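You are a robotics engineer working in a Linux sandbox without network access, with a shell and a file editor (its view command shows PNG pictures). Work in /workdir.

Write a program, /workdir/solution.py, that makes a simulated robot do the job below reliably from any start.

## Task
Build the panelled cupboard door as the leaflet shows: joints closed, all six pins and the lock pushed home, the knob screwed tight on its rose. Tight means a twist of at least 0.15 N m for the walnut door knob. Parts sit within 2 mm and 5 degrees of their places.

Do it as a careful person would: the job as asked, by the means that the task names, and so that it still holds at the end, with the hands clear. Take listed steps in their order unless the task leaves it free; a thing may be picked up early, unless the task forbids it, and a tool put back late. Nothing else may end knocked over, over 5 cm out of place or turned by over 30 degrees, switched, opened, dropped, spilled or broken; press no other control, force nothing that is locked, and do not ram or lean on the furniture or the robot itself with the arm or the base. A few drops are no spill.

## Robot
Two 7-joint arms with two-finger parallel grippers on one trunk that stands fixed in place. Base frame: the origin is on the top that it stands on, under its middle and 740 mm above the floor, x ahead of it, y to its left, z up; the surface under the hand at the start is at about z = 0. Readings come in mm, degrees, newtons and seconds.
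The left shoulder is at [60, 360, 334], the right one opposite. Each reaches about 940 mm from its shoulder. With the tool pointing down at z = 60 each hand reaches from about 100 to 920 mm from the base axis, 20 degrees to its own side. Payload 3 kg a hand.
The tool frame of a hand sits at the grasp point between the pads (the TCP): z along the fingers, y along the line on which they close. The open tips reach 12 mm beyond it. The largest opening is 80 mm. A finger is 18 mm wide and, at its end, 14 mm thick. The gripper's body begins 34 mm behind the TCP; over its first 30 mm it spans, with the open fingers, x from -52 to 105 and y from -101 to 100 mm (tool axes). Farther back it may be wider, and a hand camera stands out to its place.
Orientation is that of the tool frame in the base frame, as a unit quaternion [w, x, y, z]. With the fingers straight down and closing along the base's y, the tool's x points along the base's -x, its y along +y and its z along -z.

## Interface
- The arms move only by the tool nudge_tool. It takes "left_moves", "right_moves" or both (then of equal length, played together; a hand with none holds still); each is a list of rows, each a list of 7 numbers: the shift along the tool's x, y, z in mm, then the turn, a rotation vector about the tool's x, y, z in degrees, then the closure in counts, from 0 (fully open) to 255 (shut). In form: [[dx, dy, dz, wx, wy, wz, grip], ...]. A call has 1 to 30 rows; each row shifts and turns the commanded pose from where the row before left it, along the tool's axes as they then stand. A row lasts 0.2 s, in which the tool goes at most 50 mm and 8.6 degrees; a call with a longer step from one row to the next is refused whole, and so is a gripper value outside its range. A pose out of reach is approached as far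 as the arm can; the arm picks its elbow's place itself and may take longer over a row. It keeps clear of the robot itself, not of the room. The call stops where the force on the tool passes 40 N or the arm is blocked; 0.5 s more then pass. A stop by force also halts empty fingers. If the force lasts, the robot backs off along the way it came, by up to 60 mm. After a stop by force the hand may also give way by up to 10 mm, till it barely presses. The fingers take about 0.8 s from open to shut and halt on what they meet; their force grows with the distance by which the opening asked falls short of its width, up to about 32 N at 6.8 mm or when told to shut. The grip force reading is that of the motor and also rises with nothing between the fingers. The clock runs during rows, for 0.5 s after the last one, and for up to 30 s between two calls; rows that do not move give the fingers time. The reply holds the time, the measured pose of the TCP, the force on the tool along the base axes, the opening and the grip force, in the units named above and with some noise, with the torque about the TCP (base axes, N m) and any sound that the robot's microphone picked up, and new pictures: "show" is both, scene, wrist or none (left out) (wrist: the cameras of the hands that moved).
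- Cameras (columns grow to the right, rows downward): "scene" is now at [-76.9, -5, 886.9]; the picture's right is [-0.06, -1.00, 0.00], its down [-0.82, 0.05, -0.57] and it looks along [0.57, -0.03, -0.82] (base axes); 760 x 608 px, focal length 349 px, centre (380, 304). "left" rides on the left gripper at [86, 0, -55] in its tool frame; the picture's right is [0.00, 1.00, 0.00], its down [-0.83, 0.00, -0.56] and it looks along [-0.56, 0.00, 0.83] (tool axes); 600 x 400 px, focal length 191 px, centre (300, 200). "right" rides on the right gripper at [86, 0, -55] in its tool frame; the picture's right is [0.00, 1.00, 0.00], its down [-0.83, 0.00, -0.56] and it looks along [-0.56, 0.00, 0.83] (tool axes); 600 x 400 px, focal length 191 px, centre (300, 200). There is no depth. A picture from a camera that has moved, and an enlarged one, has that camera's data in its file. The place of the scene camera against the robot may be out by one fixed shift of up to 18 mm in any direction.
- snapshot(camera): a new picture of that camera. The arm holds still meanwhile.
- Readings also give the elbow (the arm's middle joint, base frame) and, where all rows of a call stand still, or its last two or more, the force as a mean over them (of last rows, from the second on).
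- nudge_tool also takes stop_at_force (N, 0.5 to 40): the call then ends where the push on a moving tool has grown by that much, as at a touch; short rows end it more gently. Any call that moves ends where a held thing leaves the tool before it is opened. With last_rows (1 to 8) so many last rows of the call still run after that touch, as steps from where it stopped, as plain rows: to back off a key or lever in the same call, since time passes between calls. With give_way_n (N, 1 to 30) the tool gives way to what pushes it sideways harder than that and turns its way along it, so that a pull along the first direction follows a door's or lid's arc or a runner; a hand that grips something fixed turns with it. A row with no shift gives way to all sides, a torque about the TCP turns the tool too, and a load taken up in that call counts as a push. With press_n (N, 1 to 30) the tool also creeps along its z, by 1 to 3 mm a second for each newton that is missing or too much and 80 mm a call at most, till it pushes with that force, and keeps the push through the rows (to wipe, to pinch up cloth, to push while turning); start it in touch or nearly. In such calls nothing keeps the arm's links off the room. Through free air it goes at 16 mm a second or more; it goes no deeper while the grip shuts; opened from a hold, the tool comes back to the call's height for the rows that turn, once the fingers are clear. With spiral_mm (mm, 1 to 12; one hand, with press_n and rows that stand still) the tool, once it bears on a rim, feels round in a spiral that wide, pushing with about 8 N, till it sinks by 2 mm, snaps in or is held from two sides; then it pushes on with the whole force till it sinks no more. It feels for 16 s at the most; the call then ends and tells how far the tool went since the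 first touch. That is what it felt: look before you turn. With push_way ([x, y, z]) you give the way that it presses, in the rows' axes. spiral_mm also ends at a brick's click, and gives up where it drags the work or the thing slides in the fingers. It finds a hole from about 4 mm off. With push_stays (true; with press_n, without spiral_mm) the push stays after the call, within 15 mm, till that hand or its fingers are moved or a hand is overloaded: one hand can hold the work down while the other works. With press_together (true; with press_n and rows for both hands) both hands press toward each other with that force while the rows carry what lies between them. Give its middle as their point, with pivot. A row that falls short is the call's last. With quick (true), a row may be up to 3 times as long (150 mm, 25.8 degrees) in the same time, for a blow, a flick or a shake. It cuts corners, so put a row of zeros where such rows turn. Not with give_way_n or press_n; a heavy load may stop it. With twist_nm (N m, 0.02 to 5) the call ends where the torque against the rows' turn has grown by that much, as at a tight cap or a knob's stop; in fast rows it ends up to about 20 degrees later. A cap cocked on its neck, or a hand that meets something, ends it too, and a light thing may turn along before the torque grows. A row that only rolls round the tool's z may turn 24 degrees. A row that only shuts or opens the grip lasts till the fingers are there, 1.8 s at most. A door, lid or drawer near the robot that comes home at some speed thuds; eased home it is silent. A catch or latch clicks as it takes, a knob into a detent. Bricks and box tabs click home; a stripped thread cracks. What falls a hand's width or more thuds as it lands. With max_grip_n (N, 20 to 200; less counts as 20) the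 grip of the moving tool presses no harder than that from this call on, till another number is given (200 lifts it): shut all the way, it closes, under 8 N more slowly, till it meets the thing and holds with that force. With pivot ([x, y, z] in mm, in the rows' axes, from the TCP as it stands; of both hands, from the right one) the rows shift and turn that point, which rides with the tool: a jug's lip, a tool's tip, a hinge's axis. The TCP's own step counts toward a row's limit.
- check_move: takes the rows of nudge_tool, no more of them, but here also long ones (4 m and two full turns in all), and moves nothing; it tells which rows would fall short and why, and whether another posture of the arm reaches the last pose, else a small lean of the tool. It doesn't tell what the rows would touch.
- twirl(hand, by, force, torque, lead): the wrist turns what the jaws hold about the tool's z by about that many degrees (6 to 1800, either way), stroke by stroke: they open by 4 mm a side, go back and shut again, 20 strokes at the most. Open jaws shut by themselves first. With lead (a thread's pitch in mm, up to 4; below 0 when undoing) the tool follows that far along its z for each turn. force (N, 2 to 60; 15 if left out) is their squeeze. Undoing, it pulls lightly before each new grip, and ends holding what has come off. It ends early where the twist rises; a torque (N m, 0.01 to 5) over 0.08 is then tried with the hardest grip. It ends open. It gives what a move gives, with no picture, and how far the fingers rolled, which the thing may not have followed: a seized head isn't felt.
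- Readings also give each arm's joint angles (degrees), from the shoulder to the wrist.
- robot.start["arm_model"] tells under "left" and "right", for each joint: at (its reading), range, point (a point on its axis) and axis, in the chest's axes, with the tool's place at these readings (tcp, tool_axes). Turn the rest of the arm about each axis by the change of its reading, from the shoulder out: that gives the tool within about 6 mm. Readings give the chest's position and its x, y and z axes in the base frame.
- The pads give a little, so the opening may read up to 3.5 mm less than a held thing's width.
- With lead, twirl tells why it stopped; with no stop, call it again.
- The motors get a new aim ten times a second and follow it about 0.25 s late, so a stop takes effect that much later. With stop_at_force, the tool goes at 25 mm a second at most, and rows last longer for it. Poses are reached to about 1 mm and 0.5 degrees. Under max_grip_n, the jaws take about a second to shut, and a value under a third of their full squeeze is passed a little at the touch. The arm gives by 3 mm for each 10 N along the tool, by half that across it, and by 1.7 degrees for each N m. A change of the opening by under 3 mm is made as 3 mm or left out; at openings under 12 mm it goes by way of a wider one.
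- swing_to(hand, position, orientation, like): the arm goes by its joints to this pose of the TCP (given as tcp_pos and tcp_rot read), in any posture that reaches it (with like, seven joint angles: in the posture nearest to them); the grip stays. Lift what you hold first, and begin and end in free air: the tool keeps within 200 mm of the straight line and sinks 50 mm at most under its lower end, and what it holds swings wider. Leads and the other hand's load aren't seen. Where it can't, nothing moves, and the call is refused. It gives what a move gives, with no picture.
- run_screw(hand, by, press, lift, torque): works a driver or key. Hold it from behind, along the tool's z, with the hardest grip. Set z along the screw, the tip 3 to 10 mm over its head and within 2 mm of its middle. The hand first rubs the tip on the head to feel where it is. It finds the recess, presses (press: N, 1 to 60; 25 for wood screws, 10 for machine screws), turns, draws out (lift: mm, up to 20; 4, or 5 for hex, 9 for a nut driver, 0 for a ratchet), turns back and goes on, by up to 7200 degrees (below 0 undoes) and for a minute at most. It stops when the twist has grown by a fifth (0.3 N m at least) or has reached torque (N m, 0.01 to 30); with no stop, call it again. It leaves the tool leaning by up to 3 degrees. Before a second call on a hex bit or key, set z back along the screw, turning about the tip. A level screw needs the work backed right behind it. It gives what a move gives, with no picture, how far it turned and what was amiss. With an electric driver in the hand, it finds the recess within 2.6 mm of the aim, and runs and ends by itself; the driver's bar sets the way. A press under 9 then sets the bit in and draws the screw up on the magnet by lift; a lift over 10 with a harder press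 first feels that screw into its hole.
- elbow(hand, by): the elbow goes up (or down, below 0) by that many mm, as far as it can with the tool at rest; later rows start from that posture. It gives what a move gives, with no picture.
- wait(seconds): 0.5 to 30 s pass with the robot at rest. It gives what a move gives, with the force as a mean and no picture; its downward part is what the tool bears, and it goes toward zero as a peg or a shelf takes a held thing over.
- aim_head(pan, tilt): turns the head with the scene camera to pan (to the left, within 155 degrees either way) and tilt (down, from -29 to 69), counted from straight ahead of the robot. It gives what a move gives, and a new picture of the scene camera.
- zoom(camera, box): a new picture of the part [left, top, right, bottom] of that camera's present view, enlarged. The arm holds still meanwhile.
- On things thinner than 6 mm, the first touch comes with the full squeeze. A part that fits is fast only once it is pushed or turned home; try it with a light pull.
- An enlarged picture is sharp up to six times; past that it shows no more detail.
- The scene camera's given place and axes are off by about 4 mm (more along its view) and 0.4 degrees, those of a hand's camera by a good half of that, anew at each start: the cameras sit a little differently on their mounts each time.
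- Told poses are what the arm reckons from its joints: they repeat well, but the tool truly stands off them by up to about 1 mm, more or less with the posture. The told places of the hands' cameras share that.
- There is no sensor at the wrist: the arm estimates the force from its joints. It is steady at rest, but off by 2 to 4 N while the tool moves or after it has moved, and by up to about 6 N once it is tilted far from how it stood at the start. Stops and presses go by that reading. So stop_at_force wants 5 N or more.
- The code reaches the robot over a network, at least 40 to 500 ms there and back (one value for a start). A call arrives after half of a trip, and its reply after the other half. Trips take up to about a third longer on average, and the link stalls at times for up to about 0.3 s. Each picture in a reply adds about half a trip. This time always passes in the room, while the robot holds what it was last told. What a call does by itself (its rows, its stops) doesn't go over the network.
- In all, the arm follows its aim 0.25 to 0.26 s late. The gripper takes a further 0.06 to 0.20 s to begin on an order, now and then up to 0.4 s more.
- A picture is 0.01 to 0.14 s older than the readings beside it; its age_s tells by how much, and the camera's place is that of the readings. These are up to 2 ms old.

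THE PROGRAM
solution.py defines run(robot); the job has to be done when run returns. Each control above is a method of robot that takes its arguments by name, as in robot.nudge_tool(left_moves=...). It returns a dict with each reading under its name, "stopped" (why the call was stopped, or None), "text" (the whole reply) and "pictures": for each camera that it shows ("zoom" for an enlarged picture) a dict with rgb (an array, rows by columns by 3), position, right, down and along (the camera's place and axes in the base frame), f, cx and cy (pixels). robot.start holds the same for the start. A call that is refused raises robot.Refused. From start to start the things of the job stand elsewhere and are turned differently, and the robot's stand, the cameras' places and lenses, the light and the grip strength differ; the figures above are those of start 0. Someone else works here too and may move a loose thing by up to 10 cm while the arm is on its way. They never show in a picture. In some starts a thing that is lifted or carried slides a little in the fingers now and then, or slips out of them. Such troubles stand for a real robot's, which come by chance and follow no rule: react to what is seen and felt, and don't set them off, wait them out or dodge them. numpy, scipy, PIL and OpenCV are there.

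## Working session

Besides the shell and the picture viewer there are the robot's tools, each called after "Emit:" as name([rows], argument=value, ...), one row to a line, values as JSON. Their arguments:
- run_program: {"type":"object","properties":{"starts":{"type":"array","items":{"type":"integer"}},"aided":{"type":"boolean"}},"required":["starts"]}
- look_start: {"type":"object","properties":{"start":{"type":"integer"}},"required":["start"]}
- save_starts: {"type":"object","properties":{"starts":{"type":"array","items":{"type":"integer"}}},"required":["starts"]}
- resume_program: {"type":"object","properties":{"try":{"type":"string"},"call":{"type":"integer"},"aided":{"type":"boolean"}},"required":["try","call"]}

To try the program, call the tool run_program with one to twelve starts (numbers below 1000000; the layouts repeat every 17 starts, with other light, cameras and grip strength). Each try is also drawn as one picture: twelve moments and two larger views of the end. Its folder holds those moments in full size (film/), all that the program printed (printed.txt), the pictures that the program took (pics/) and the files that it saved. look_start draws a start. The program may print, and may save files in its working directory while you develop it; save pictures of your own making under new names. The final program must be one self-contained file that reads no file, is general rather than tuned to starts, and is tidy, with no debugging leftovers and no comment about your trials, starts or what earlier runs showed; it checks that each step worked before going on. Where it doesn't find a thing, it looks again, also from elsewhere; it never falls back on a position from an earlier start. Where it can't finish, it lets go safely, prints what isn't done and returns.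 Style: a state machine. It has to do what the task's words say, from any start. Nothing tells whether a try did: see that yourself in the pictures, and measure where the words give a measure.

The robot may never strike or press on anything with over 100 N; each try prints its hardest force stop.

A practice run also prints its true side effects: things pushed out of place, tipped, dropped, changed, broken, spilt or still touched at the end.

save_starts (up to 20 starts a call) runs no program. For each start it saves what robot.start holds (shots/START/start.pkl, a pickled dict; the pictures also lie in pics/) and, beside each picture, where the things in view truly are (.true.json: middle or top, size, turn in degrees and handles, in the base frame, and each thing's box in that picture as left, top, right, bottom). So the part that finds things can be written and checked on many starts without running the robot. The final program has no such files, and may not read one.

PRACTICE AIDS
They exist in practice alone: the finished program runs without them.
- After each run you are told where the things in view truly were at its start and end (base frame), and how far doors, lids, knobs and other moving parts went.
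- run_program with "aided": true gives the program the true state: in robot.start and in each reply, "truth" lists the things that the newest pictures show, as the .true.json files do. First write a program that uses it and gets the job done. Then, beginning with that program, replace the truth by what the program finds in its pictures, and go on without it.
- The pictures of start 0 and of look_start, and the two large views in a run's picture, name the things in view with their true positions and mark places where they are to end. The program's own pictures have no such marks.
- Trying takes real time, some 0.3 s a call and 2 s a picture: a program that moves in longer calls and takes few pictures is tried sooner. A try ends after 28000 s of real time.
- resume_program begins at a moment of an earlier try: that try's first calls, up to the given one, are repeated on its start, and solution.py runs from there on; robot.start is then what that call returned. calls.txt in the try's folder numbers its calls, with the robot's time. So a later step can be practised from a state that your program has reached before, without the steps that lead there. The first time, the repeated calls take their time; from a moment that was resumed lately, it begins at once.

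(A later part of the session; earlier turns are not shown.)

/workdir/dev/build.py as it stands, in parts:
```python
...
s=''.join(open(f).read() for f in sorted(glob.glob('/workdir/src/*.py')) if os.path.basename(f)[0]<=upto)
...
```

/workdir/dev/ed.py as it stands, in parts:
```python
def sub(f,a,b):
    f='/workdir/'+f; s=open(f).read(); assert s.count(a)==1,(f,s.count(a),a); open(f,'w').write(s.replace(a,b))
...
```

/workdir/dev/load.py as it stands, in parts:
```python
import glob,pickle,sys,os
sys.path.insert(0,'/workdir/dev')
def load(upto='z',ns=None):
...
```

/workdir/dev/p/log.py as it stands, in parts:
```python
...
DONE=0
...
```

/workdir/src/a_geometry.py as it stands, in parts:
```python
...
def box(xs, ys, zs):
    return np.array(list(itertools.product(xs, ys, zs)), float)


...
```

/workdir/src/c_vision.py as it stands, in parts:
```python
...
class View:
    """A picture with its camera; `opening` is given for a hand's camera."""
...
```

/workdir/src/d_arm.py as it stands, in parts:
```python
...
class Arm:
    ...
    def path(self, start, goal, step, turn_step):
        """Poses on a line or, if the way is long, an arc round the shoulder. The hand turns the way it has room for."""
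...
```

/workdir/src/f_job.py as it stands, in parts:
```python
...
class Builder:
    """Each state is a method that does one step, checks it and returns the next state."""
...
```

```bash
cd /workdir && sed -n 1,330p src/f_job.py
```

```text
# ---------------------------------------------------------------------------
# The state machine
# ---------------------------------------------------------------------------

MAX_STEPS = 100  # for each place
BOARD_SPREAD = (30, 30, 20, 0.5, 0.5, 8)
WIDE_REACHES = (6, 5, 4, 3, 2, 1.2, 0.8)
POKES = np.vstack([np.zeros(3), circle(1.1, 0, count=6), circle(2.2, 0, count=12)])
KNOB_TWIST, KNOB_LEAD = 0.25, 0.8


class State(Enum):
    FIND_BOARD = auto()
    CALIBRATE = auto()
    SURVEY = auto()
    CHOOSE = auto()
    LOOK_AROUND = auto()
    MAKE_ROOM = auto()
    EXAMINE = auto()
    GRASP = auto()
    CARRY = auto()
    SET_DOWN = auto()
    INSPECT = auto()
    GUIDE = auto()
    PUSH = auto()
    PRESS = auto()
    SCREW = auto()
    BACK_UP = auto()
    SQUARE_UP = auto()
    RECOVER = auto()
    FINISH = auto()
    END = auto()


@dataclass
class Errand:
    """A loose thing that is to be brought to one of some poses in the door's frame."""
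    thing: Fit
    goals: list = ()
    place: Place = None  # none if it is only put aside or back
    hold: Hold = None  # while it is held
    returning: bool = False


@dataclass
class Course:
    """Hand poses for an arm to go through, and what they are to bring about."""
    cost: float
    hands: list
    opening: float
    hold: Hold = None
    goal: Pose = None
    arm: Arm = None


def hover(hand, shape, turned=0.0):
    """The pose above a hand's pose from which a part is examined."""
    return tool(*hand.pos[:2], 105 if shape.round else 135, heading(hand) + turned)


class Builder:
    """Each state is a method that does one step, checks it and returns the next state."""

    def __init__(self, robot):
        readings = dict(robot.start)
        self.robot, self.bench, self.scene = robot, Bench(), Camera()
        self.arms = [Arm(robot, side, readings) for side in ("left", "right")]
        self.calibrated = self.square = False
        self.overview = self.place = self.errand = self.course = self.trouble = None

    def run(self):
        state, steps = State.FIND_BOARD, Counter()
        while state is not State.END:
            steps[self.place] += 1
            if steps[self.place] > MAX_STEPS and not self.holding():
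                state = State.FINISH
            try:
                state = getattr(self, state.name.lower())()
            except (Setback, self.robot.Refused) as trouble:
                self.trouble = trouble
                state = State.END if state is State.FINISH else State.RECOVER
        missing = [place.name for place in self.bench.places if not place.done] + ["squaring up"] * (not self.square)
        print(f"Not done: {', '.join(missing)} (last trouble: {self.trouble})." if missing else "The door is built.")

    # -- Moving and looking ---------------------------------------------------

    def holding(self):
        return bool(self.errand and self.errand.hold and self.arm.holds(self.errand.hold.width))

    def travel(self, goal):
        """Go to the goal, or above it if it is low, by the lowest clear way; returns whether there is one."""
        arm, obstacles, boxes = self.arm, self.bench.obstacles(), hand_boxes(self.arm.opening)
        if self.holding():
            boxes.append(self.errand.hold.grip.inv @ self.errand.thing.shape.corners)

        def above(pose, floor):
            return pose.moved(UP * max(0, floor - (pose @ np.vstack(boxes))[:, 2].min()))

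        def clear(pose):
            return self.bench.clearance(arm, pose, boxes, obstacles) > 5

        start, goal = arm.pose, above(goal, SAFE_Z)
        for extra in (0, 18, 45, 90, 160, 240):
            rise, end = (above(pose, SAFE_Z + extra) for pose in (start, goal))
            way = [rise] * bool(rise.pos[2] > start.pos[2] + 1) + [end] + [goal] * bool(end.pos[2] > goal.pos[2] + 1 and clear(goal))
            if all(map(clear, arm.path(rise, end, 30, 15))) and arm.reaches(*way):
                arm.move(*way, step=20 if self.holding() else 40)
                return True
        return False

    def go_above(self, goal):
        if not self.travel(goal):
            raise Setback(f"no clear way for the {self.arm.side} arm")

    def go_home(self):
        if length(self.arm.pose.pos - self.arm.home.pos) > 10:
            self.go_above(self.arm.home)
            self.arm.untwist()

    def use(self, arm):
        """Only one arm is out at a time."""
        if arm is not self.arm:
            self.go_home()
            self.arm = arm

    def best(self, courses, but=None, arms=None):
        """The easiest of the courses that an arm can run with clear fingers, if there is one."""
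        obstacles, rated = self.bench.obstacles(but), []
        for arm, course in itertools.product(arms or self.arms, courses):
            rolls = [arm.roll(hand) for hand in (arm.pose, *course.hands)]
            cost = course.cost + sum(map(arm.strain, course.hands)) + np.abs(np.diff(rolls)).sum() / 240 + 0.3 * (arm is not self.arm)
            if cost < np.inf:
                room = min(self.bench.clearance(arm, hand, hand_boxes(course.opening), obstacles) for hand in course.hands)
                if room > 1.5:
                    rated.append(replace(course, cost=cost + max(0, 7 - room) / 3, arm=arm))
        for course in sorted(rated, key=lambda course: course.cost)[:20]:
            if course.arm.reaches(*(pose for hand in course.hands for pose in (hand.moved(UP * 50), hand, hand.moved(UP * 50)))):
                return course
        return None

    def approach(self, hands, opening, arms=None):
        """Bring a hand above the easiest of some poses and return that pose."""
        course = self.best([Course(0, [hand.moved(UP * 35)], opening) for hand in hands], arms=arms)
        if not course:
            raise Setback("a pose is out of reach")
        self.use(course.arm)
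        hand = course.hands[0].moved(-UP * 35)
        self.go_above(hand)
        self.arm.grip(opening)
        return hand

    def descend(self, hand):
        level = hand.at_height((hand.pos[2] + self.arm.pose.pos[2]) / 2)
        if self.arm.move(level, hand, step=5, touch=TOUCH_N + 2) and self.arm.pose.pos[2] > hand.pos[2] + 2.5:
            raise Setback("the fingers met something on their way down")

    def observe(self, wish, shown, framed):
        """A picture of the `framed` points from about the wished hand pose, with the `shown` ones in sight."""
        arm, eye, options = self.arm, wish @ CAMERA_MOUNT.pos, []
        shifts = np.vstack([np.outer((0, 30, 60, 110), UP), circle(40, 0, count=8), circle(80, 40, count=8)])
        for shift, yaw, tilt in itertools.product(shifts, range(-150, 181, 30), (0, 20, -20)):
            rot = tool(0, 0, 0, heading(wish) + yaw, tilt).rot
            hand = Pose(eye + shift - rot @ CAMERA_MOUNT.pos, rot)
            options.append((length(shift) / 40 + abs(yaw) / 60 + abs(tilt) / 15 + arm.strain(hand), hand))
        obstacles, boxes = self.bench.obstacles(), hand_boxes(arm.opening)
        usable = (hand for cost, hand in sorted(options, key=lambda option: option[0])
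                  if cost < np.inf and arm.would_show(hand, shown) and self.bench.clearance(arm, hand, boxes, obstacles) > 8)
        if not any(self.travel(hand) for hand in itertools.islice(usable, 15)):
            raise Setback("no place to look from")
        return arm.look(framed)

    def tiles(self, board):
        """The two halves of the board, enlarged by the scene camera."""
        boxes = (zoom_box(self.overview, board @ rectangle(span(255), (-20 * side, 520 * side), 10)) for side in (1, -1))
        return [View(self.robot.zoom(camera="scene", box=one)["pictures"]["zoom"], self.scene) for one in boxes]

    def find_stile(self, view, stile):
        expected = self.bench.door @ stile.at
        seen = fit([view], stile.shape, expected, (4, 4, 1.5, 0.5, 0.5, 2), WIDE_REACHES)
        if seen.support < 0.6:
            seen = max([seen, *locate([view], stile.shape, [expected], 30)], key=lambda one: one.support)
        if seen.support < FOUND or abs(wrap(seen.pose.yaw - expected.yaw)) > 20:
            raise Setback(f"the {stile.name} is not where it was")
        return seen.pose.levelled(seen.pose.pos[2])

    def align(self, view, shape):
        """Take the door's frame from one of its stiles in a hand's picture."""
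        stile = self.bench.place_of(shape)
        for thing in self.bench.built():
            if thing.shape.round:
                view.hide([thing.pose @ solid for solid in thing.shape.solids])
        self.bench.door = self.find_stile(view, stile) @ stile.at.inv

    def stile_under(self, place):
        return CLOSING if place.shape.round and place.home.pos[0] > 62 else HANGING

    # -- Finding things -------------------------------------------------------

    def find_board(self):
        """Find the board, which way round it lies, and the easel."""
        bench = self.bench
        for arm in self.arms:
            self.use(arm)
        self.go_home()
        for gaze in (None, (0, 55), (25, 50), (-25, 50)):
            if gaze:
                self.robot.aim_head(pan=gaze[0], tilt=gaze[1])
            self.overview = View(self.robot.snapshot(camera="scene")["pictures"]["scene"], self.scene)
            boards = locate([self.overview], BOARD, [flat(500, 0)], 400, (0,), spread=BOARD_SPREAD)
            if boards:
                break
        else:
            raise Setback("the kit board is not in sight")
        tiles = self.tiles(boards[0].pose)
        board = fit(tiles, BOARD, boards[0].pose, BOARD_SPREAD, WIDE_REACHES[:5]).pose
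        tiles[0].balance(board @ BOARD.cloud)
        self.register(board, board.levelled(0))
        doors = [board.levelled(0) @ way @ BOARD_IN_DOOR.inv for way in (Pose(), HALF_TURN)]
        bench.door = max(doors, key=lambda door: sum(fit(tiles, shape, door @ pose, (2,) * 6).support for shape, pose in FIXTURES[:2]))
        feet = locate([self.overview], EASEL_FOOT, [bench.door @ flat(-250, 0)], 250, (0,), spread=(30, 30, 1, 0.5, 0.5, 8))
        easels = [foot.pose if abs(wrap(foot.pose.yaw - bench.door.yaw)) < 90 else foot.pose @ HALF_TURN for foot in feet]
        # If the easel cannot be made out, all the room behind the board is left to it.
        bench.easel = np.vstack([pose @ EASEL for pose in easels or [bench.door @ flat(-185, y) for y in span(120)]])
        return State.SURVEY if self.calibrated else State.CALIBRATE

    def register(self, seen, true):
        """Correct the scene camera so that it sees the board where it truly is."""
        self.scene.correction = self.overview.told.inv @ true @ seen.inv @ self.overview.pose

    def calibrate(self):
        """Learn how each hand's camera sits by looking at the hanging stile from four sides."""
        bench, board = self.bench, self.bench.board
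        for arm in self.arms:
            self.use(arm)
            stile, fits = bench.door @ flat(0, 0, BOARD_Z), []
            for roll, height in ((135, 170), (45, 110), (-45, 170), (-135, 110)):
                spot = stile @ [40, 0, height - BOARD_Z]
                view = self.observe(tool(*spot, arm.easy_heading(spot) + roll * arm.sign),
                                    stile.pos[None], stile @ grown(HANGING.corners, 20 if fits else 50))
                if not fits:
                    view.balance(stile @ box(range(30, 110, 10), range(-100, 101, 10), [0]))
                fits += [one for one in locate([view], HANGING, [stile], 45) if abs(wrap(one.pose.yaw - stile.yaw)) < 20]
                stile = fits[-1].pose.levelled(BOARD_Z) if fits else stile
            if len(fits) < 3:
                raise Setback(f"the {arm.side} camera did not make out the hanging stile")
            for _ in range(2):
                arm.camera.correction, stile = camera_correction(fits, stile)
                fits = [fit([one.edges[0].view], HANGING, stile, (2, 2, 2, 1, 1, 1)) for one in fits]
            bench.door = stile.at_height(0)
        self.register(board, bench.board)
        self.calibrated = True
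        return State.FIND_BOARD

    def survey(self):
        """With the arms out of the way, see where the loose parts are."""
        self.go_home()
        tiles = self.tiles(self.bench.board)
        self.bench.take_stock(tiles)
        return State.CHOOSE

    def look_around(self):
        """The scene camera has missed a part: search the board and its surroundings with the hands' cameras."""
        bench, shape = self.bench, self.place.shape
        last = self.errand.thing.pose if self.errand else bench.board
        zones = [bench.board @ flat(x, y) for x in (-150, 0, 150) for y in (-400, -200, 0, 200, 400)]
        for zone in sorted(zones, key=lambda zone: length(zone.pos - last.pos)):
            arm = min(self.arms, key=lambda arm: abs(length(zone.pos - arm.shoulder) - 560) + 100 * (arm is not self.arm))
            self.use(arm)
            area = zone @ grown(np.zeros((1, 3)), 90 + shape.size)
            view = self.observe(tool(*zone.pos[:2], 200, arm.easy_heading(zone.pos)), zone @ grown(np.zeros((1, 3)), 60), area)
            things = locate([view], shape, [zone], 110, floors(shape), known=bench.built() + bench.refuted)
            if things:
                bench.loose += things
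                return State.CHOOSE
        bench.refuted = []
        raise Setback(f"the {self.place.name} is nowhere to be seen")

    # -- Bringing a part to its place -----------------------------------------

    def plan(self, errand, arms=None):
        """The best way to take a thing and bring it to one of the goals (or just to take it)."""
        thing, shape, courses = errand.thing, errand.thing.shape, []
        if errand.place and thing.toppled and shape is not PIN:
            return None
        for hold in holds(thing):
            first, opening = hold.hand.moved(UP * 2 * hold.grounded), hold.width + PLAY
            for goal in errand.goals:
                last = (self.bench.door @ goal @ hold.grip).moved(-UP * 3 * (shape in STORED_AT and goal.pos[2] > 15))
                if last.axis[2] < -0.2:
                    cost = hold.cost + 0.5 * shape.round * abs((goal @ hold.grip).rot[0, 1])
                    courses.append(Course(cost, [first, last], opening, hold, goal))
            courses += [] if errand.goals else [Course(hold.cost, [first], opening, hold)]
        return self.best(courses, thing, arms)

    def take_on(self, errand):
        """Make the errand the present one; returns whether there is a way to do it."""
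        self.errand, self.course = errand, self.plan(errand)
        return bool(self.course)

    def choose(self):
        """Decide what the leaflet's next place needs."""
        bench = self.bench
        self.place = place = next((place for place in bench.places if not place.done), None)
        if not place:
            return State.BACK_UP
        if place.at:
            return State.INSPECT
        things = [thing for thing in bench.loose if thing.shape is place.shape]
        if not things:
            return State.LOOK_AROUND
        if any(not bench.blockers(place, thing) and self.take_on(Errand(thing, place.goals, place)) for thing in things):
            return State.EXAMINE
        self.errand = Errand((bench.blockers(place, things[0]) or things)[0])
        return State.MAKE_ROOM

    def make_room(self):
        """Put a thing aside that is in the way or lies awkwardly; if no finger fits beside it, shove it first."""
        bench, thing = self.bench, self.errand.thing
        if self.plan(Errand(thing)):
            spots = list(itertools.islice(bench.spots(thing), 0, 80, 4))
            for attitude, spot in itertools.product(attitudes(thing), spots):
                yaws = range(0, 360, 30 if thing.shape.round else 180)
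                if self.take_on(Errand(thing, [spot @ flat(0, 0, 0, yaw) @ attitude for yaw in yaws])):
                    return State.EXAMINE
        if not thing.examined:
            hands = [tool(*thing.pose.pos[:2], 105, yaw) for yaw in range(0, 360, 45)]
            self.look_closely(thing, self.approach(hands, 40))
```

```bash
cd /workdir && sed -n 330,650p src/f_job.py; cat dev/p/log.py; cat dev/build.py dev/ed.py dev/lg.sh
```

```text
            self.look_closely(thing, self.approach(hands, 40))
            return State.CHOOSE
        for shift in [] if thing.shape.round else bench.shoves(thing):
            bench.loose.remove(thing)
            course = self.plan(Errand(Fit(thing.shape, thing.pose.moved(shift * (1 - 6 / length(shift))))))
            bench.loose.append(thing)
            if course:
                return self.shove(thing, shift)
        raise Setback("a part lies where it cannot be taken")

    def shove(self, thing, shift):
        """Draw a flat part along the board under the closed fingertips."""
        top = thing.pose @ [0, 0, WOOD] + UP * TIP
        hand = self.approach([tool(*top, thing.pose.yaw + yaw) for yaw in range(0, 360, 90)], 0)
        if abs(self.arm.feel(hand, -UP)) > 4:
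            raise Setback("the part to be shoved is not under the fingers")
        self.arm.send(self.arm.rows([self.arm.pose.moved(shift)], 3, 8, 1), press_n=8)
        return State.SURVEY

    def find_again(self, views, thing):
        """Refine a thing's pose from close by."""
        shape, bench = thing.shape, self.bench
        others = bench.built() + [other for other in bench.loose if other is not thing]
        found = locate(views, shape, [thing.pose], 35, floors(shape, thing.pose.pos[2]), known=others)
        if not found:
            bench.refuted.append(Fit(shape, thing.pose, 1.0))
            raise Setback("a part is not where it was seen")
        pose = found[0].pose
        if found[0].toppled or (pose.tilt > 3 and not shape.round):
            pose = fit(views, shape, pose, (8, 8, 8, 20, 20, 8)).pose
        alike = not shape.round and shape is not CLOSING
        thing.pose = pose @ HALF_TURN if alike and abs(wrap(pose.yaw - thing.pose.yaw)) > 90 else pose

    def find_groove(self, rail, hover, groove):
        """Look at both sides of a rail and turn its frame so that the groove is where the door has it."""
        striped = {1: 0.05, -1: 0.05}
        for side in striped:
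            wish = hover.moved(rail.pose.rot @ [0, 115 * side, 0] - 40 * hover.rot[:, 0])
            view = self.observe(wish, rail.pose @ rail.shape.corners, rail.pose @ grown(rail.shape.corners, 20))
            self.find_again([view], rail)
            _, aside, above = rail.pose.inv @ view.pose.pos
            if side * aside - rail.shape.width / 2 > 0.25 * above:
                striped[side] = stripes(view, rail)
        if max(striped.values()) < 1.5 * min(striped.values()):
            raise Setback("the rail's groove could not be made out")
        if max(striped, key=striped.get) != groove:
            rail.pose = rail.pose @ HALF_TURN

    def look_closely(self, thing, hand):
        """Look at a thing from above the hand's pose; at a turned one from two sides."""
        shape, corners = thing.shape, thing.pose @ thing.shape.corners
        turns = (-80 * np.sign(self.arm.roll(hand)), 0) if shape.round else (0,)
        views = [self.observe(hover(hand, shape, turned), corners, grown(corners, 30)) for turned in turns][::-1]
        self.find_again(views, thing)
        if shape is LOCK and not thing.toppled:
            thing.pose = thing.pose @ flat(0, 0, 0, slot_yaw(views, thing.pose) - thing.pose.yaw)
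        thing.examined = True
        return views

    def examine(self):
        """Look at the thing from close by, just before it is taken."""
        errand, thing = self.errand, self.errand.thing
        self.use(self.course.arm)
        if errand.place and errand.place.groove:
            self.find_groove(thing, hover(self.course.hands[0], thing.shape), errand.place.groove)
            if not self.take_on(replace(errand, goals=errand.goals[:1])):
                return State.MAKE_ROOM
            self.use(self.course.arm)
        self.look_closely(thing, self.course.hands[0])
        self.course = self.plan(self.errand, [self.arm])
        return State.GRASP if self.course else State.MAKE_ROOM

    def grasp(self):
        arm, errand, hold = self.arm, self.errand, self.course.hold
        arm.grip(hold.width + PLAY)
        self.go_above(hold.hand)
        self.descend(hold.hand.moved(UP * 5 * hold.grounded))
        if hold.grounded and arm.feel(hold.hand, -UP, beyond=3) > 3:
            raise Setback("the fingers met something on their way down")
        arm.grip(0)
        if not arm.holds(hold.width):
            raise Setback("the jaws did not close on the part")
        self.bench.loose.remove(errand.thing)
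        miss = (arm.pose.pos - hold.hand.pos) * [1, 1, not hold.grounded] @ hold.hand.rot
        errand.goals, errand.hold = [self.course.goal], replace(hold, hand=hold.hand @ Pose(miss * [1, 0, 1]))
        return State.CARRY

    def check_hold(self):
        """See whether the thing has slid in the fingers."""
        arm, hold, shape = self.arm, self.errand.hold, self.errand.thing.shape
        if not self.holding():
            raise Setback("the part slipped out of the fingers")
        hand, held = arm.pose, arm.pose @ hold.grip.inv
        view = arm.look(grown(held @ shape.corners, 15))
        spread = (1.5, 0.3, 6, 0.5, 0.5, 1) if shape.round else (6, 0.5, 4, 1, 6, 1)
        shifts = [(0, 0, 0), (0, 0, 4), (0, 0, 8), (6, 0, 0), (-6, 0, 0)]
        unmoved, *others = (fit([view], shape, held.moved(hand.rot @ shift), spread, WIDE_REACHES[2:], hand.rot) for shift in shifts)
        seen = max([unmoved, *others], key=lambda one: one.support + 0.1 * (one is unmoved))
        slide = held.inv @ seen.pose
        if seen.support > 0.7 and (length(slide @ shape.middle - shape.middle) > 2.5 or length(turn_of(slide.rot)) > 4):
            hold.hand = hold.part @ seen.pose.inv @ hand

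    def carry(self):
        """Carry the thing above its goal, then see how it sits in the fingers and just where its hole is."""
        arm, errand, shape = self.arm, self.errand, self.errand.thing.shape
        hand, aims = self.bench.door @ errand.goals[0] @ errand.hold.grip, errand.place and shape.round
        self.go_above(tool(*hand.pos, heading(hand)) if aims else hand)
        self.check_hold()
        if aims:
            stile = self.stile_under(errand.place)
            view = arm.look(self.bench.door @ self.bench.place_of(stile).at @ grown(stile.corners, 8))
            view.hide([arm.pose @ errand.hold.grip.inv @ solid for solid in shape.solids])
            self.align(view, stile)
        return State.SET_DOWN

    def set_down(self):
        """Lower the thing until it is felt to bear; on the rim of a hole, try again a little aside."""
        arm, errand, place, shape = self.arm, self.errand, self.errand.place, self.errand.thing.shape
        hand, width = self.bench.door @ errand.goals[0] @ errand.hold.grip, errand.hold.width
        enters = shape in STORED_AT or (place and shape.round)
        self.go_above(hand)
        for shift in POKES if enters else POKES[:1]:
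            if shift.any():
                arm.move(arm.pose.moved(UP * 3), hand.moved(shift).at_height(arm.pose.pos[2] + 3), step=10)
            if arm.feel(hand.moved(shift), -UP) < (1.8 if enters else 3.5):
                break
        else:
            raise Setback("the part did not go down to its place")
        if place and shape.round and shape is not KNOB and hand.tilt > 170:
            arm.feel(arm.pose.at_height(hand.pos[2] + place.home.pos[2] - place.start.pos[2]), -UP, beyond=2)
        if not self.holding():
            raise Setback("the part slipped out of the fingers")
        errand.hold = None
        if place:
            place.at = place.home if shape.round else place.start
        if place and shape is KNOB:
            return State.SCREW
        arm.grip(width + PLAY)
        return State.INSPECT if place else State.SURVEY

    # -- Getting a part home --------------------------------------------------

    def inspect(self):
        """See how far the part is from home, and what will get it there."""
        bench, place, shape = self.bench, self.place, self.place.shape
        stile, (x, y, _) = bench.place_of(self.stile_under(place)), place.home.pos
        stops = [(x, y, 100)] if shape.round else [(100, y / 2, 165), (place.start.pos[0] + 35, y, 70), (x, y, 70)]
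        course = self.best([Course(0, [bench.door @ tool(*stop, yaw) for stop in stops], 40) for yaw in (0, 180)])
        if not course:
            raise Setback("the door is out of reach")
        self.use(course.arm)
        part = bench.door @ np.vstack([pose @ shape.corners for pose in (place.home, place.at)])
        both = np.vstack([part, bench.door @ stile.at @ stile.shape.corners])
        view = self.observe(course.hands[0], part if shape.round else both, grown(both, 10))
        in_sight = view.open.copy()
        self.align(view, stile.shape)
        view.open = in_sight
        seen = self.find_sunk(view) if shape.round else self.find_in_lane(view)
        if seen.support < FOUND:
            place.at = None
            raise Setback(f"the {place.name} is not at its place")
        place.at = bench.door.inv @ seen.pose
        out, aside, high = place.at.pos - place.home.pos
        if shape is KNOB and not place.tight:
            return State.SCREW
        if shape.round and high > 1.5:
            return State.PRESS
        if not shape.round and out + abs(np.radians(place.at.yaw)) * 90 * (shape is CLOSING) > (1.0 if shape is PANEL else 0.8):
            grippable = {PANEL: out > 70, CLOSING: out > 24 and abs(aside) > 0.5}.get(shape, True)
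            return State.GUIDE if grippable else State.PUSH
        place.done = True
        return State.SURVEY

    def find_sunk(self, view):
        place = self.place
        view.floor = DOOR_Z + (3 if place.shape is KNOB else -1)
        starts = (self.bench.door @ place.home.moved(UP * high) for high in (0, 3, 6, 9, 12))
        return max((fit([view], place.shape, start, (0.4, 0.4, 4, 1, 1, 1), (2, 2, 1.2, 0.8)) for start in starts),
                   key=lambda one: one.support)

    def find_in_lane(self, view):
        place, door = self.place, self.bench.door
        for other in self.bench.places:
            if other.done and not other.shape.round and other.shape is not PANEL and place.shape is not CLOSING:
                view.hide([door @ other.at @ solid for solid in other.shape.solids])
        starts = (door @ place.home.moved(AHEAD * out) for out in np.arange(0, place.start.pos[0] - place.home.pos[0] + 8, 6))
        return max((fit([view], place.shape, start, (6, 3, 0.7, 0.5, 0.5, 3), WIDE_REACHES[2:], door.rot) for start in starts),
                   key=lambda one: one.evidence)

    def guide(self):
        """Take the part where it lies, line it up and slide it toward home as far as the fingers can follow."""
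        arm, place, shape, door = self.arm, self.place, self.place.shape, self.bench.door
        grip = {PANEL: flat(25, 0), CLOSING: flat(0, 17, 0, 90)}.get(shape, Pose()) @ tool(0, 0, GRIP_HEIGHT.get(shape, 15))
        lying = place.at.levelled(BOARD_Z)
        hand = self.approach([door @ lying @ grip @ way for way in (Pose(), HALF_TURN)], shape.width + PLAY, [arm])
        self.descend(hand)
        arm.grip(0)
        if not arm.holds(shape.width):
            raise Setback(f"the jaws did not close on the {place.name}")
        grip, inward = (door @ lying).inv @ hand, -door.rot[:, 0]
        end = place.home.moved(AHEAD * {PANEL: 57, CLOSING: 30}.get(shape, 0))
        back = place.start if abs(lying.pos[1] - end.pos[1]) > 2.5 or shape is CLOSING else lying
        try:
            for aside in (0, 0.9, -0.9, 1.8, -1.8):
                line = door @ end.moved(LEFT * aside) @ grip
                out = max((line.pos - arm.pose.pos) @ inward + 3 * bool(aside), back.pos[0] - end.pos[0] if not aside else 0)
                arm.move(line.moved(-inward * out), step=5, touch=TOUCH_N + 2)
                if arm.feel(line, inward, beyond=4 * (shape not in (PANEL, CLOSING))) < 3:
                    break
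        finally:
            arm.grip(shape.width + PLAY)
        return State.INSPECT

    def push_part(self, place, frame, opening, beyond):
        """Push a part home with the fingers' edges, against the x axis of a frame given in the door's."""
        edge, home = ((frame.inv @ pose @ place.shape.corners)[:, 0].max() for pose in (place.at, place.home))
        frame = self.bench.door @ frame
        hand = self.approach([frame @ tool(edge + PAD + 7, 0, 0, yaw) for yaw in (0, 180)], opening, [self.arm])
        self.descend(hand)
        inward = -frame.rot[:, 0]
        self.arm.feel(hand.moved(inward * (edge + 7 - home)), inward, beyond=beyond)
        self.arm.move(self.arm.pose.moved(-5 * inward))

    def push(self):
        place = self.place
        opening, beyond = (20, 1) if place.shape is PANEL else (FULL_OPENING, 4)
        self.push_part(place, place.home.at_height(25), opening, beyond)
        return State.INSPECT

    def press(self):
        """Press a part home with the closed fingertips."""
        place = self.place
        if place.shape is KNOB:
            place.tight = False
            return State.SCREW
        top = self.bench.door @ place.home @ [0, 0, place.shape.height + TIP]
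        opening = 12 * (place.shape is ROSE)
        hand = self.approach([tool(*top, self.bench.door.yaw + yaw) for yaw in range(0, 360, 90)], opening, [self.arm])
        self.arm.feel(hand, -UP, FIRM_N, 10)
        return State.INSPECT

    def screw(self):
        """Turn the knob down on its stud until the twist says that it is tight."""
        arm, place = self.arm, self.place
        if not arm.holds(KNOB.width):
            centre = self.bench.door @ place.at @ [0, 0, GRIP_HEIGHT[KNOB]]
            self.descend(self.approach([tool(*centre, self.bench.door.yaw + yaw) for yaw in (0, 180)], KNOB.width + PLAY, [arm]))
        for _ in range(6):
            arm.readings.update(self.robot.twirl(hand=arm.side, by=1800, force=15, torque=KNOB_TWIST, lead=KNOB_LEAD))
            if arm.readings["stopped"]:
                break
        place.tight = "rose to the torque" in (arm.readings["stopped"] or "")
        arm.grip(KNOB.width + 14)
        if not place.tight:
            raise Setback("the knob did not come tight")
        return State.INSPECT

    def measure_door(self):
        """See where the closing stile stands against the hanging stile."""
        bench, closing = self.bench, self.bench.place_of(CLOSING)
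        stops = [(100, 0, 175), (160, 0, 70), (124, -125, 70), (124, 125, 70)]
        course = self.best([Course(0, [bench.door @ tool(*stop, yaw) for stop in stops], 40) for yaw in (0, 180)])
        self.use(course.arm if course else self.arm)
        both = bench.door @ np.vstack([HANGING.corners, closing.home @ CLOSING.corners])
        view = self.observe(course.hands[0] if course else bench.door @ tool(*stops[0]), both, grown(both, 10))
        self.align(view, HANGING)
        closing.at = bench.door.inv @ self.find_stile(view, closing)
        return closing

    def back_up(self):
        """Pins and knob drag the door about: push it back against the fence."""
        self.push_part(self.measure_door(), flat(0, 10, 34), 20, 10)
        return State.SQUARE_UP

    def square_up(self):
        """The joints have some play: push the closing stile along until the door is square."""
        closing = self.measure_door()
        aside = closing.at.pos[1]
        self.square = abs(aside) < 0.6
        if self.square:
            return State.FINISH
        self.push_part(closing, closing.home.at_height(25) @ flat(0, 0, 0, 90 * np.sign(aside)), 0, 0.3)
        return State.SQUARE_UP

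    # -- When things go wrong, and at the end ---------------------------------

    def let_go(self):
        """Lower what is held until it bears, open the jaws and draw the hand clear."""
        arm, errand = self.arm, self.errand
        held = self.holding()
        if errand:
            errand.hold = None
        if held:
            arm.feel(arm.pose.at_height(TIP), -UP)
        if arm.closure == 255:
            arm.grip(arm.opening + PLAY)
        self.travel(arm.pose.at_height(max(arm.pose.pos[2], 110)))

    def recover(self):
        """Put back what is still held and look at everything afresh."""
        errand = self.errand
        if self.holding() and not errand.returning:
            self.errand = Errand(errand.thing, [self.bench.door.inv @ errand.hold.part], hold=errand.hold, returning=True)
            return State.CARRY
        self.let_go()
        return State.FIND_BOARD

    def finish(self):
        self.let_go()
        self.go_home()
        return State.END


def run(robot):
    Builder(robot).run()
import pickle,time,traceback
np.set_printoptions(precision=1,suppress=True,linewidth=200)
LOG=[];PICS=[];CUR={'state':'','truth':None,'b':None}
def say(*a):
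    LOG.append(' '.join(str(x) for x in a))
def ps(p): return f"[{p.pos[0]:.1f} {p.pos[1]:.1f} {p.pos[2]:.1f} y{p.yaw:.1f} t{p.tilt:.0f}]"
NAME={globals()[k]:k for k in 'HANGING CLOSING TOP_RAIL NARROW_RAIL WIDE_RAIL PANEL PIN PIN_HEAD ROSE LOCK KNOB BOARD EASEL_FOOT FENCE RACK'.split()}
KEY={TOP_RAIL:'top door',NARROW_RAIL:'narrow door',WIDE_RAIL:'wide door',CLOSING:'closing',HANGING:'hanging',PANEL:'walnut panel',PIN:'joint pin',ROSE:'rose',LOCK:'lock',KNOB:'door knob'}
class Tap:
    def __init__(s,robot): s.r=robot; s.start=robot.start; s.Refused=robot.Refused; s.rd=dict(robot.start); s.n=0
    def __getattr__(s,n):
        f=getattr(s.r,n)
        def g(**k):
            s.n+=1
            try: r=f(**k)
            except s.Refused as e: say('      REFUSED',n,str(e)[:200]); raise
            b=CUR['b']
            if n in('zoom','snapshot'):
                c=k['camera']; cam=b.scene if c=='scene' else b.arms[c=='right'].camera; d=b.bench.door
                PICS.append(dict(name=CUR['state'],hand=c,pic=list(r['pictures'].values())[0],w=s.rd.get(c+'_gripper_width'),truth=r.get('truth'),corr=(cam.correction.pos,cam.correction.rot),grey=cam.grey,door=d and (d.pos,d.rot)))
                say(f'      pic {len(PICS)-1} {c}')
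                if r.get('truth') and d and c!='scene' and b.place:
                    sh=b.errand.thing.shape if CUR['state'].startswith(('examine','carry')) else b.place.shape
                    P=b.arm.pose.pos; T=[t for t in r['truth'] if KEY[sh] in t['name']]
                    if T:
                        t=min(T,key=lambda t:length((np.array(t['centre'])-P)[:2])); say(f"    true {(d.inv@np.array(t['centre'],float))[:2]} z{t['foot_top_z']} y{wrap(t['yaw']-90-d.yaw):.0f} t{t['tilt']}")
            elif n=='check_move':
                if 'short' in r['text']: say('      check',list(k)[0][0],r['text'][:130].replace('\n',' '))
            else:
                s.rd.update(r); h=k.get('hand') or list(k)[0].split('_')[0]
                if h in('left','right'):
                    w,x,y,z=r[h+'_tcp_rot']; P=Pose(r[h+'_tcp_pos'],Rotation.from_quat([x,y,z,w]).as_matrix()); d=b.bench.door; P=d.inv@P if d else P
                    ex=[l for l in r['text'].split('\n') if l and not l.startswith(('stops so','left_','right_','clock','chest','head','left joints','right joints','stopped in'))]
                    st=(r['stopped'] or ''); st='TOUCH' if 'as much as was asked' in st else st
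                    say(f"      #{s.n} {n[:5]} {h[0]} {P.pos} y{heading(P):.0f} w{r[h+'_gripper_width']} g{r[h+'_gripper_force']:.0f} F{np.array(r[h+'_ft_force'])} j3={r[h+'_joint angles'][2]:.0f} e{r[h+'_elbow'][2]:.0f}",st[:120],' | '.join(ex)[:160])
            return r
        return g
_fit=fit
def fit(views,shape,start,*a,**k):
    f=_fit(views,shape,start,*a,**k)
    if CUR.get('depth',0)==0 and CUR['b'].bench.door: CUR['fits'].append(f)
    return f
_locate=locate
def locate(views,shape,*a,**k):
    CUR['depth']=1
    try: F=_locate(views,shape,*a,**k)
    finally: CUR['depth']=0
    d=CUR['b'].bench.door or Pose()
    say('    loc',NAME[shape],*[f"{f.support:.2f}{ps(d.inv@f.pose)}" for f in F])
    return F
def wrap_state(n):
    f=getattr(Builder,n)
    def g(self):
        CUR['state']=n+' '+(self.place.name if self.place else ''); CUR['fits']=[]; t=time.process_time(); d0=self.bench.door
        say(f"{n.upper()} {self.place.name if self.place else ''} t={self.arm.readings['clock']:.0f} call={self.robot.n}")
        try: return f(self)
        except Exception as e:
            say('  SETBACK' if isinstance(e,Setback) else '  ERROR '+traceback.format_exc(),e); raise
        finally:
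            d=self.bench.door
            for s in dict.fromkeys(x.shape for x in CUR['fits']):
                F=sorted((x for x in CUR['fits'] if x.shape is s),key=lambda x:-x.evidence)[:2]
                say('    fit',NAME[s],*[f"{x.support:.2f}/{x.evidence:.0f}{ps(d.inv@x.pose)}" for x in F])
            if d0 and d is not d0: say('    door moved',ps(d0.inv@d),'now',ps(d))
            c=self.course
            if n in('choose','examine','make_room') and c and c.hold: say('    course',c.arm.side,f"{c.cost:.2f}",'grip',c.hold.grip.pos,round(heading(c.hold.hand)),'tilts',[round(180-h.tilt) for h in c.hands],'w',c.hold.width,'goal',c.goal and ps(c.goal))
            if n in('grasp','carry') and self.errand.hold: say('    grip',self.errand.hold.grip.pos,round(180-self.errand.hold.grip.tilt,1))
            if n in('back_up','square_up'): say('    closing at',ps(self.bench.place_of(CLOSING).at))
            if n=='inspect' and self.place.at: say('    at',ps(self.place.at),'done' if self.place.done else '')
            if time.process_time()-t>2: say(f'    cpu {time.process_time()-t:.1f}')
            open('log.txt','w').write('\n'.join(LOG)+'\n')
    setattr(Builder,n,g)
for st in State:
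    if st is not State.END: wrap_state(st.name.lower())
DONE=0
def run(robot):
    tap=Tap(robot)
    if DONE:
        tap.start=dict(robot.start); tap.start['pictures']={s:robot.snapshot(camera=s)['pictures'][s] for s in('left','right')}
    b=CUR['b']=Builder(tap); t=time.time()
    for p in b.bench.places[:DONE]: p.at,p.done=p.home,True
    try: b.run()
    finally:
        pickle.dump(PICS,open('pics.pkl','wb')); last=''; S={}
        for l in LOG:
            if l[0]!=' ': last=l
            if 'SETBACK' in l or 'ERROR' in l:
                m=l.strip()[-500:] if 'ERROR' in l else l.split('): ')[-1].replace('SETBACK','').strip()[:34]
                S.setdefault(last.split(' t=')[0]+': '+m,[]).append(last.split('=')[-1])
        for k,v in S.items(): print(k,'@'+v[0],f'x{len(v)}'*(len(v)>1))
        print(f"real {time.time()-t:.0f} cpu {time.process_time():.0f}")
"""build.py [upto] [extra files...] -> solution.py"""
import sys,glob,os
upto=sys.argv[1] if len(sys.argv)>1 else 'z'
s=''.join(open(f).read() for f in sorted(glob.glob('/workdir/src/*.py')) if os.path.basename(f)[0]<=upto)
for f in sys.argv[2:]: s+='\n\n'+open(f).read()
open('/workdir/solution.py','w').write(s)
compile(s,'solution.py','exec'); print(len(s.split('\n')),'lines')
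def sub(f,a,b):
    f='/workdir/'+f; s=open(f).read(); assert s.count(a)==1,(f,s.count(a),a); open(f,'w').write(s.replace(a,b))
def between(f,a,b,new):
    f='/workdir/'+f; s=open(f).read(); i=s.index(a); j=s.index(b,i+1) if b else len(s); open(f,'w').write(s[:i]+new+s[j:])
A,B,C,D,E,F=('src/'+n+'.py' for n in('a_geometry','b_kit','c_vision','d_arm','e_bench','f_job')); L='dev/p/log.py'
#!/bin/bash
# lg.sh run from_call to_call : log between the states that begin at those calls
awk -v a=$2 -v b=$3 '/^[A-Z]/{match($0,/call=[0-9]+/); c=substr($0,RSTART+5,RLENGTH-5)+0} c>=a && c<=b' /workdir/runs/$1/log.txt | grep -v "pic [0-9]" | sed 's/  */ /g; s/\[ /[/g' | cut -c1-${4:-150}
```

```bash
cd /workdir && echo "DONE=7" > dev/p/done7.py && python3 dev/build.py z dev/p/log.py dev/p/done7.py && tail -3 runs/021_start1/calls.txt && ls runs | tail -8
```

```text
1720 lines
430 754.8 s wait
431 755.1 s zoom
432 755.8 s snapshot
017_start7
018_start0
019_start0
019_start1
019_start2
019_start9
020_start1
021_start1
```

Emit:
resume_program(try="021_start1", call=432, aided=true)

```text
start 1: the program ran to its end; ended at 1874 s after 666 calls; force stops 0; side effects: none; picture: runs/022_start1/film.png
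truly, at the start (base frame, mm): top door rail middle [480.0, -217.0, 19.0], turned -87.0 degrees; narrow door rail middle [480.0, -140.0, 19.0], turned 88.0 degrees; wide door rail middle [479.0, -373.0, 19.0], turned -62.0 degrees; raised walnut panel middle [417.0, 249.0, 19.0], turned 111.0 degrees; raised walnut panel middle [458.0, 350.0, 19.0], turned 86.0 degrees; closing stile middle [629.0, 31.0, 25.0], turned -87.0 degrees; red joint pin middle [562.0, 225.0, 29.0], turned 90.0 degrees; red joint pin middle [562.0, 267.0, 29.0], turned 90.0 degrees; red joint pin middle [562.0, 309.0, 29.0], turned 90.0 degrees; red joint pin middle [604.0, 225.0, 29.0], turned 90.0 degrees; red joint pin middle [604.0, 267.0, 29.0], turned 90.0 degrees; red joint pin middle [604.0, 309.0, 29.0], turned 90.0 degrees; brass lock barrel middle [716.0, 175.0, 23.0], turned -89.0 degrees; brass knob rose middle [672.0, 245.0, 21.0], turned 90.0 degrees; walnut door knob middle [640.0, 444.0, 24.0], turned 173.0 degrees; cupboard door kit board middle [550.0, 45.0, 12.0], turned 90.0 degrees
truly, at the end (base frame, mm): top door rail middle [501.0, -44.0, 19.0], turned 90.0 degrees; narrow door rail middle [501.0, 40.0, 19.0], turned 90.0 degrees; wide door rail middle [501.0, 129.0, 19.0], turned 90.0 degrees; raised walnut panel middle [500.0, 81.0, 19.0], turned 90.0 degrees; raised walnut panel middle [500.0, 1.0, 19.0], turned 90.0 degrees; closing stile middle [563.0, 45.0, 25.0], turned 90.0 degrees; red joint pin middle [466.0, -35.0, 33.0], turned 178.0 degrees; red joint pin middle [497.0, 108.0, 46.0], turned 90.0 degrees; red joint pin middle [477.0, 164.0, 26.0], turned 90.0 degrees; red joint pin middle [587.0, 46.0, 26.0], turned 90.0 degrees; red joint pin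 middle [569.0, 69.0, 46.0], turned 90.0 degrees; red joint pin middle [603.0, 303.0, 40.0], turned 90.0 degrees; brass lock barrel middle [619.0, 111.0, 23.0], turned -89.0 degrees; brass knob rose middle [617.0, 82.0, 11.0], turned -157.0 degrees; walnut door knob middle [602.0, 65.0, 24.0], turned 172.0 degrees
Not done: pin 1, pin 2, pin 3, pin 4, pin 5, pin 6, rose, lock, knob, squaring up (last trouble: the left camera did not make out the hanging stile).
CALIBRATE : the left camera did not make out t @3 x33
real 640 cpu 51
```

```bash
cd /workdir && dev/lg.sh 022_start1 0 30 | head -40
```

```text
FIND_BOARD t=756 call=0
 loc BOARD 0.99[537.1 56.3 -6.8 y0.3 t1]
 loc EASEL_FOOT 0.69[-191.9 51.3 1.0 y0.6 t1]
CALIBRATE t=756 call=3
 #5 nudge l [41.8 0.8 169.2] y53 w79.8 g0 F[1.2 -0.1 -0.7] j3=2 e635 
 loc HANGING
 #8 nudge l [40.2 -0.1 110.8] y-37 w79.8 g0 F[0.7 -0.1 -0.4] j3=10 e615 
 loc HANGING
 #11 nudge l [40. 0.3 168.6] y-127 w79.8 g0 F[1.2 -1.2 -1.7] j3=24 e634 
 loc HANGING
 #14 nudge l [40.3 -0.2 110.4] y143 w79.8 g0 F[1.6 -0.4 0.4] j3=33 e609 
 loc HANGING
 SETBACK the left camera did not make out the hanging stile
RECOVER t=776 call=15
 #17 nudge l [40.2 -0.3 110.4] y143 w79.8 g0 F[1.7 -0.4 0.5] j3=33 e609 
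FIND_BOARD t=778 call=17
 #19 nudge l [-8.7 424.3 298.9] y-0 w79.8 g0 F[2.6 -1.8 -0.7] j3=14 e650 
 loc BOARD 0.99[107.2 -0.2 0.3 y0.0 t1]
 loc EASEL_FOOT 0.68[-191.9 51.2 0.9 y0.6 t1]
 fit BOARD 1.00/833[111.0 0.0 -0.1 y0.0 t0]
 fit FENCE 0.62/83[-11.9 -0.6 9.5 y0.2 t1] 0.00/0[233.5 -0.0 9.0 y180.0 t0]
 fit RACK 0.95/105[143.7 221.8 8.7 y0.1 t0] 0.00/0[78.0 -222.0 9.0 y180.0 t0]
 door moved [-0.0 0.1 0.0 y-0.0 t0] now [429.8 56.2 0.0 y0.3 t0]
CALIBRATE t=786 call=22
 #24 nudge l [40.2 0.1 171.2] y53 w79.8 g0 F[2.6 -0.2 -0.6] j3=51 e631 
 loc HANGING
 #27 nudge l [40.1 -0.2 110.7] y-37 w79.8 g0 F[0.2 -0.4 1.3] j3=56 e585 
 loc HANGING
 #30 nudge l [40. 0.1 169.2] y-127 w79.8 g0 F[0.5 -0.7 -0.7] j3=79 e566 
 loc HANGING
 #33 nudge l [40.2 0.2 110. ] y143 w79.8 g0 F[1.1 -0.9 -0.3] j3=75 e493 
 loc HANGING
 SETBACK the left camera did not make out the hanging stile
```

```bash
cd /workdir && python3 - <<'E'
import sys; sys.path.insert(0,'/workdir/dev')
from ed import *
sub(L,"    b=CUR['b']=Builder(tap); t=time.time()\n","""    b=CUR['b']=Builder(tap); t=time.time()
    if DONE:
        bal=View.balance
        View.balance=lambda s,p: bal(s,p if s.camera is b.scene else b.bench.door@box(range(-30,130,10),[-150,-140,-130,130,140,150],[9]))
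""")
E
python3 dev/build.py z dev/p/log.py dev/p/done7.py
```

```text
1723 lines
```

Emit:
resume_program(try="021_start1", call=432, aided=true)

```text
start 1: the program ran to its end; ended at 2013 s after 707 calls; force stops 0; side effects: none; picture: runs/023_start1/film.png
truly, at the start (base frame, mm): top door rail middle [480.0, -217.0, 19.0], turned -87.0 degrees; narrow door rail middle [480.0, -140.0, 19.0], turned 88.0 degrees; wide door rail middle [479.0, -373.0, 19.0], turned -62.0 degrees; raised walnut panel middle [417.0, 249.0, 19.0], turned 111.0 degrees; raised walnut panel middle [458.0, 350.0, 19.0], turned 86.0 degrees; closing stile middle [629.0, 31.0, 25.0], turned -87.0 degrees; red joint pin middle [562.0, 225.0, 29.0], turned 90.0 degrees; red joint pin middle [562.0, 267.0, 29.0], turned 90.0 degrees; red joint pin middle [562.0, 309.0, 29.0], turned 90.0 degrees; red joint pin middle [604.0, 225.0, 29.0], turned 90.0 degrees; red joint pin middle [604.0, 267.0, 29.0], turned 90.0 degrees; red joint pin middle [604.0, 309.0, 29.0], turned 90.0 degrees; brass lock barrel middle [716.0, 175.0, 23.0], turned -89.0 degrees; brass knob rose middle [672.0, 245.0, 21.0], turned 90.0 degrees; walnut door knob middle [640.0, 444.0, 24.0], turned 173.0 degrees; cupboard door kit board middle [550.0, 45.0, 12.0], turned 90.0 degrees
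truly, at the end (base frame, mm): top door rail middle [501.0, -43.0, 19.0], turned 91.0 degrees; narrow door rail middle [501.0, 41.0, 19.0], turned 91.0 degrees; wide door rail middle [501.0, 130.0, 19.0], turned 91.0 degrees; raised walnut panel middle [500.0, 81.0, 19.0], turned 90.0 degrees; raised walnut panel middle [500.0, 1.0, 19.0], turned 90.0 degrees; closing stile middle [563.0, 47.0, 25.0], turned 90.0 degrees; red joint pin middle [639.0, -27.0, 13.0], turned -90.0 degrees; red joint pin middle [445.0, -43.0, 29.0], turned 31.0 degrees; red joint pin middle [444.0, 40.0, 29.0], turned 59.0 degrees; red joint pin middle [557.0, -42.0, 29.0], turned 32.0 degrees; red joint pin middle [557.0, 42.0, 29.0], turned 150.0 degrees; red joint pin middle [445.0, 129.0, 29.0], turned 90.0 degrees; brass lock barrel middle [619.0, 111.0, 23.0], turned -89.0 degrees; brass knob rose middle [617.0, 82.0, 11.0], turned -157.0 degrees; walnut door knob middle [602.0, 65.0, 24.0], turned 172.0 degrees
Not done: pin 6, rose, lock, knob, squaring up (last trouble: a part lies where it cannot be taken).
MAKE_ROOM pin 2: a part is not where it was seen @68 
MAKE_ROOM pin 4: a part lies where it cannot be tak @157 
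MAKE_ROOM pin 5: a part lies where it cannot be tak @225 
real 1296 cpu 293
```

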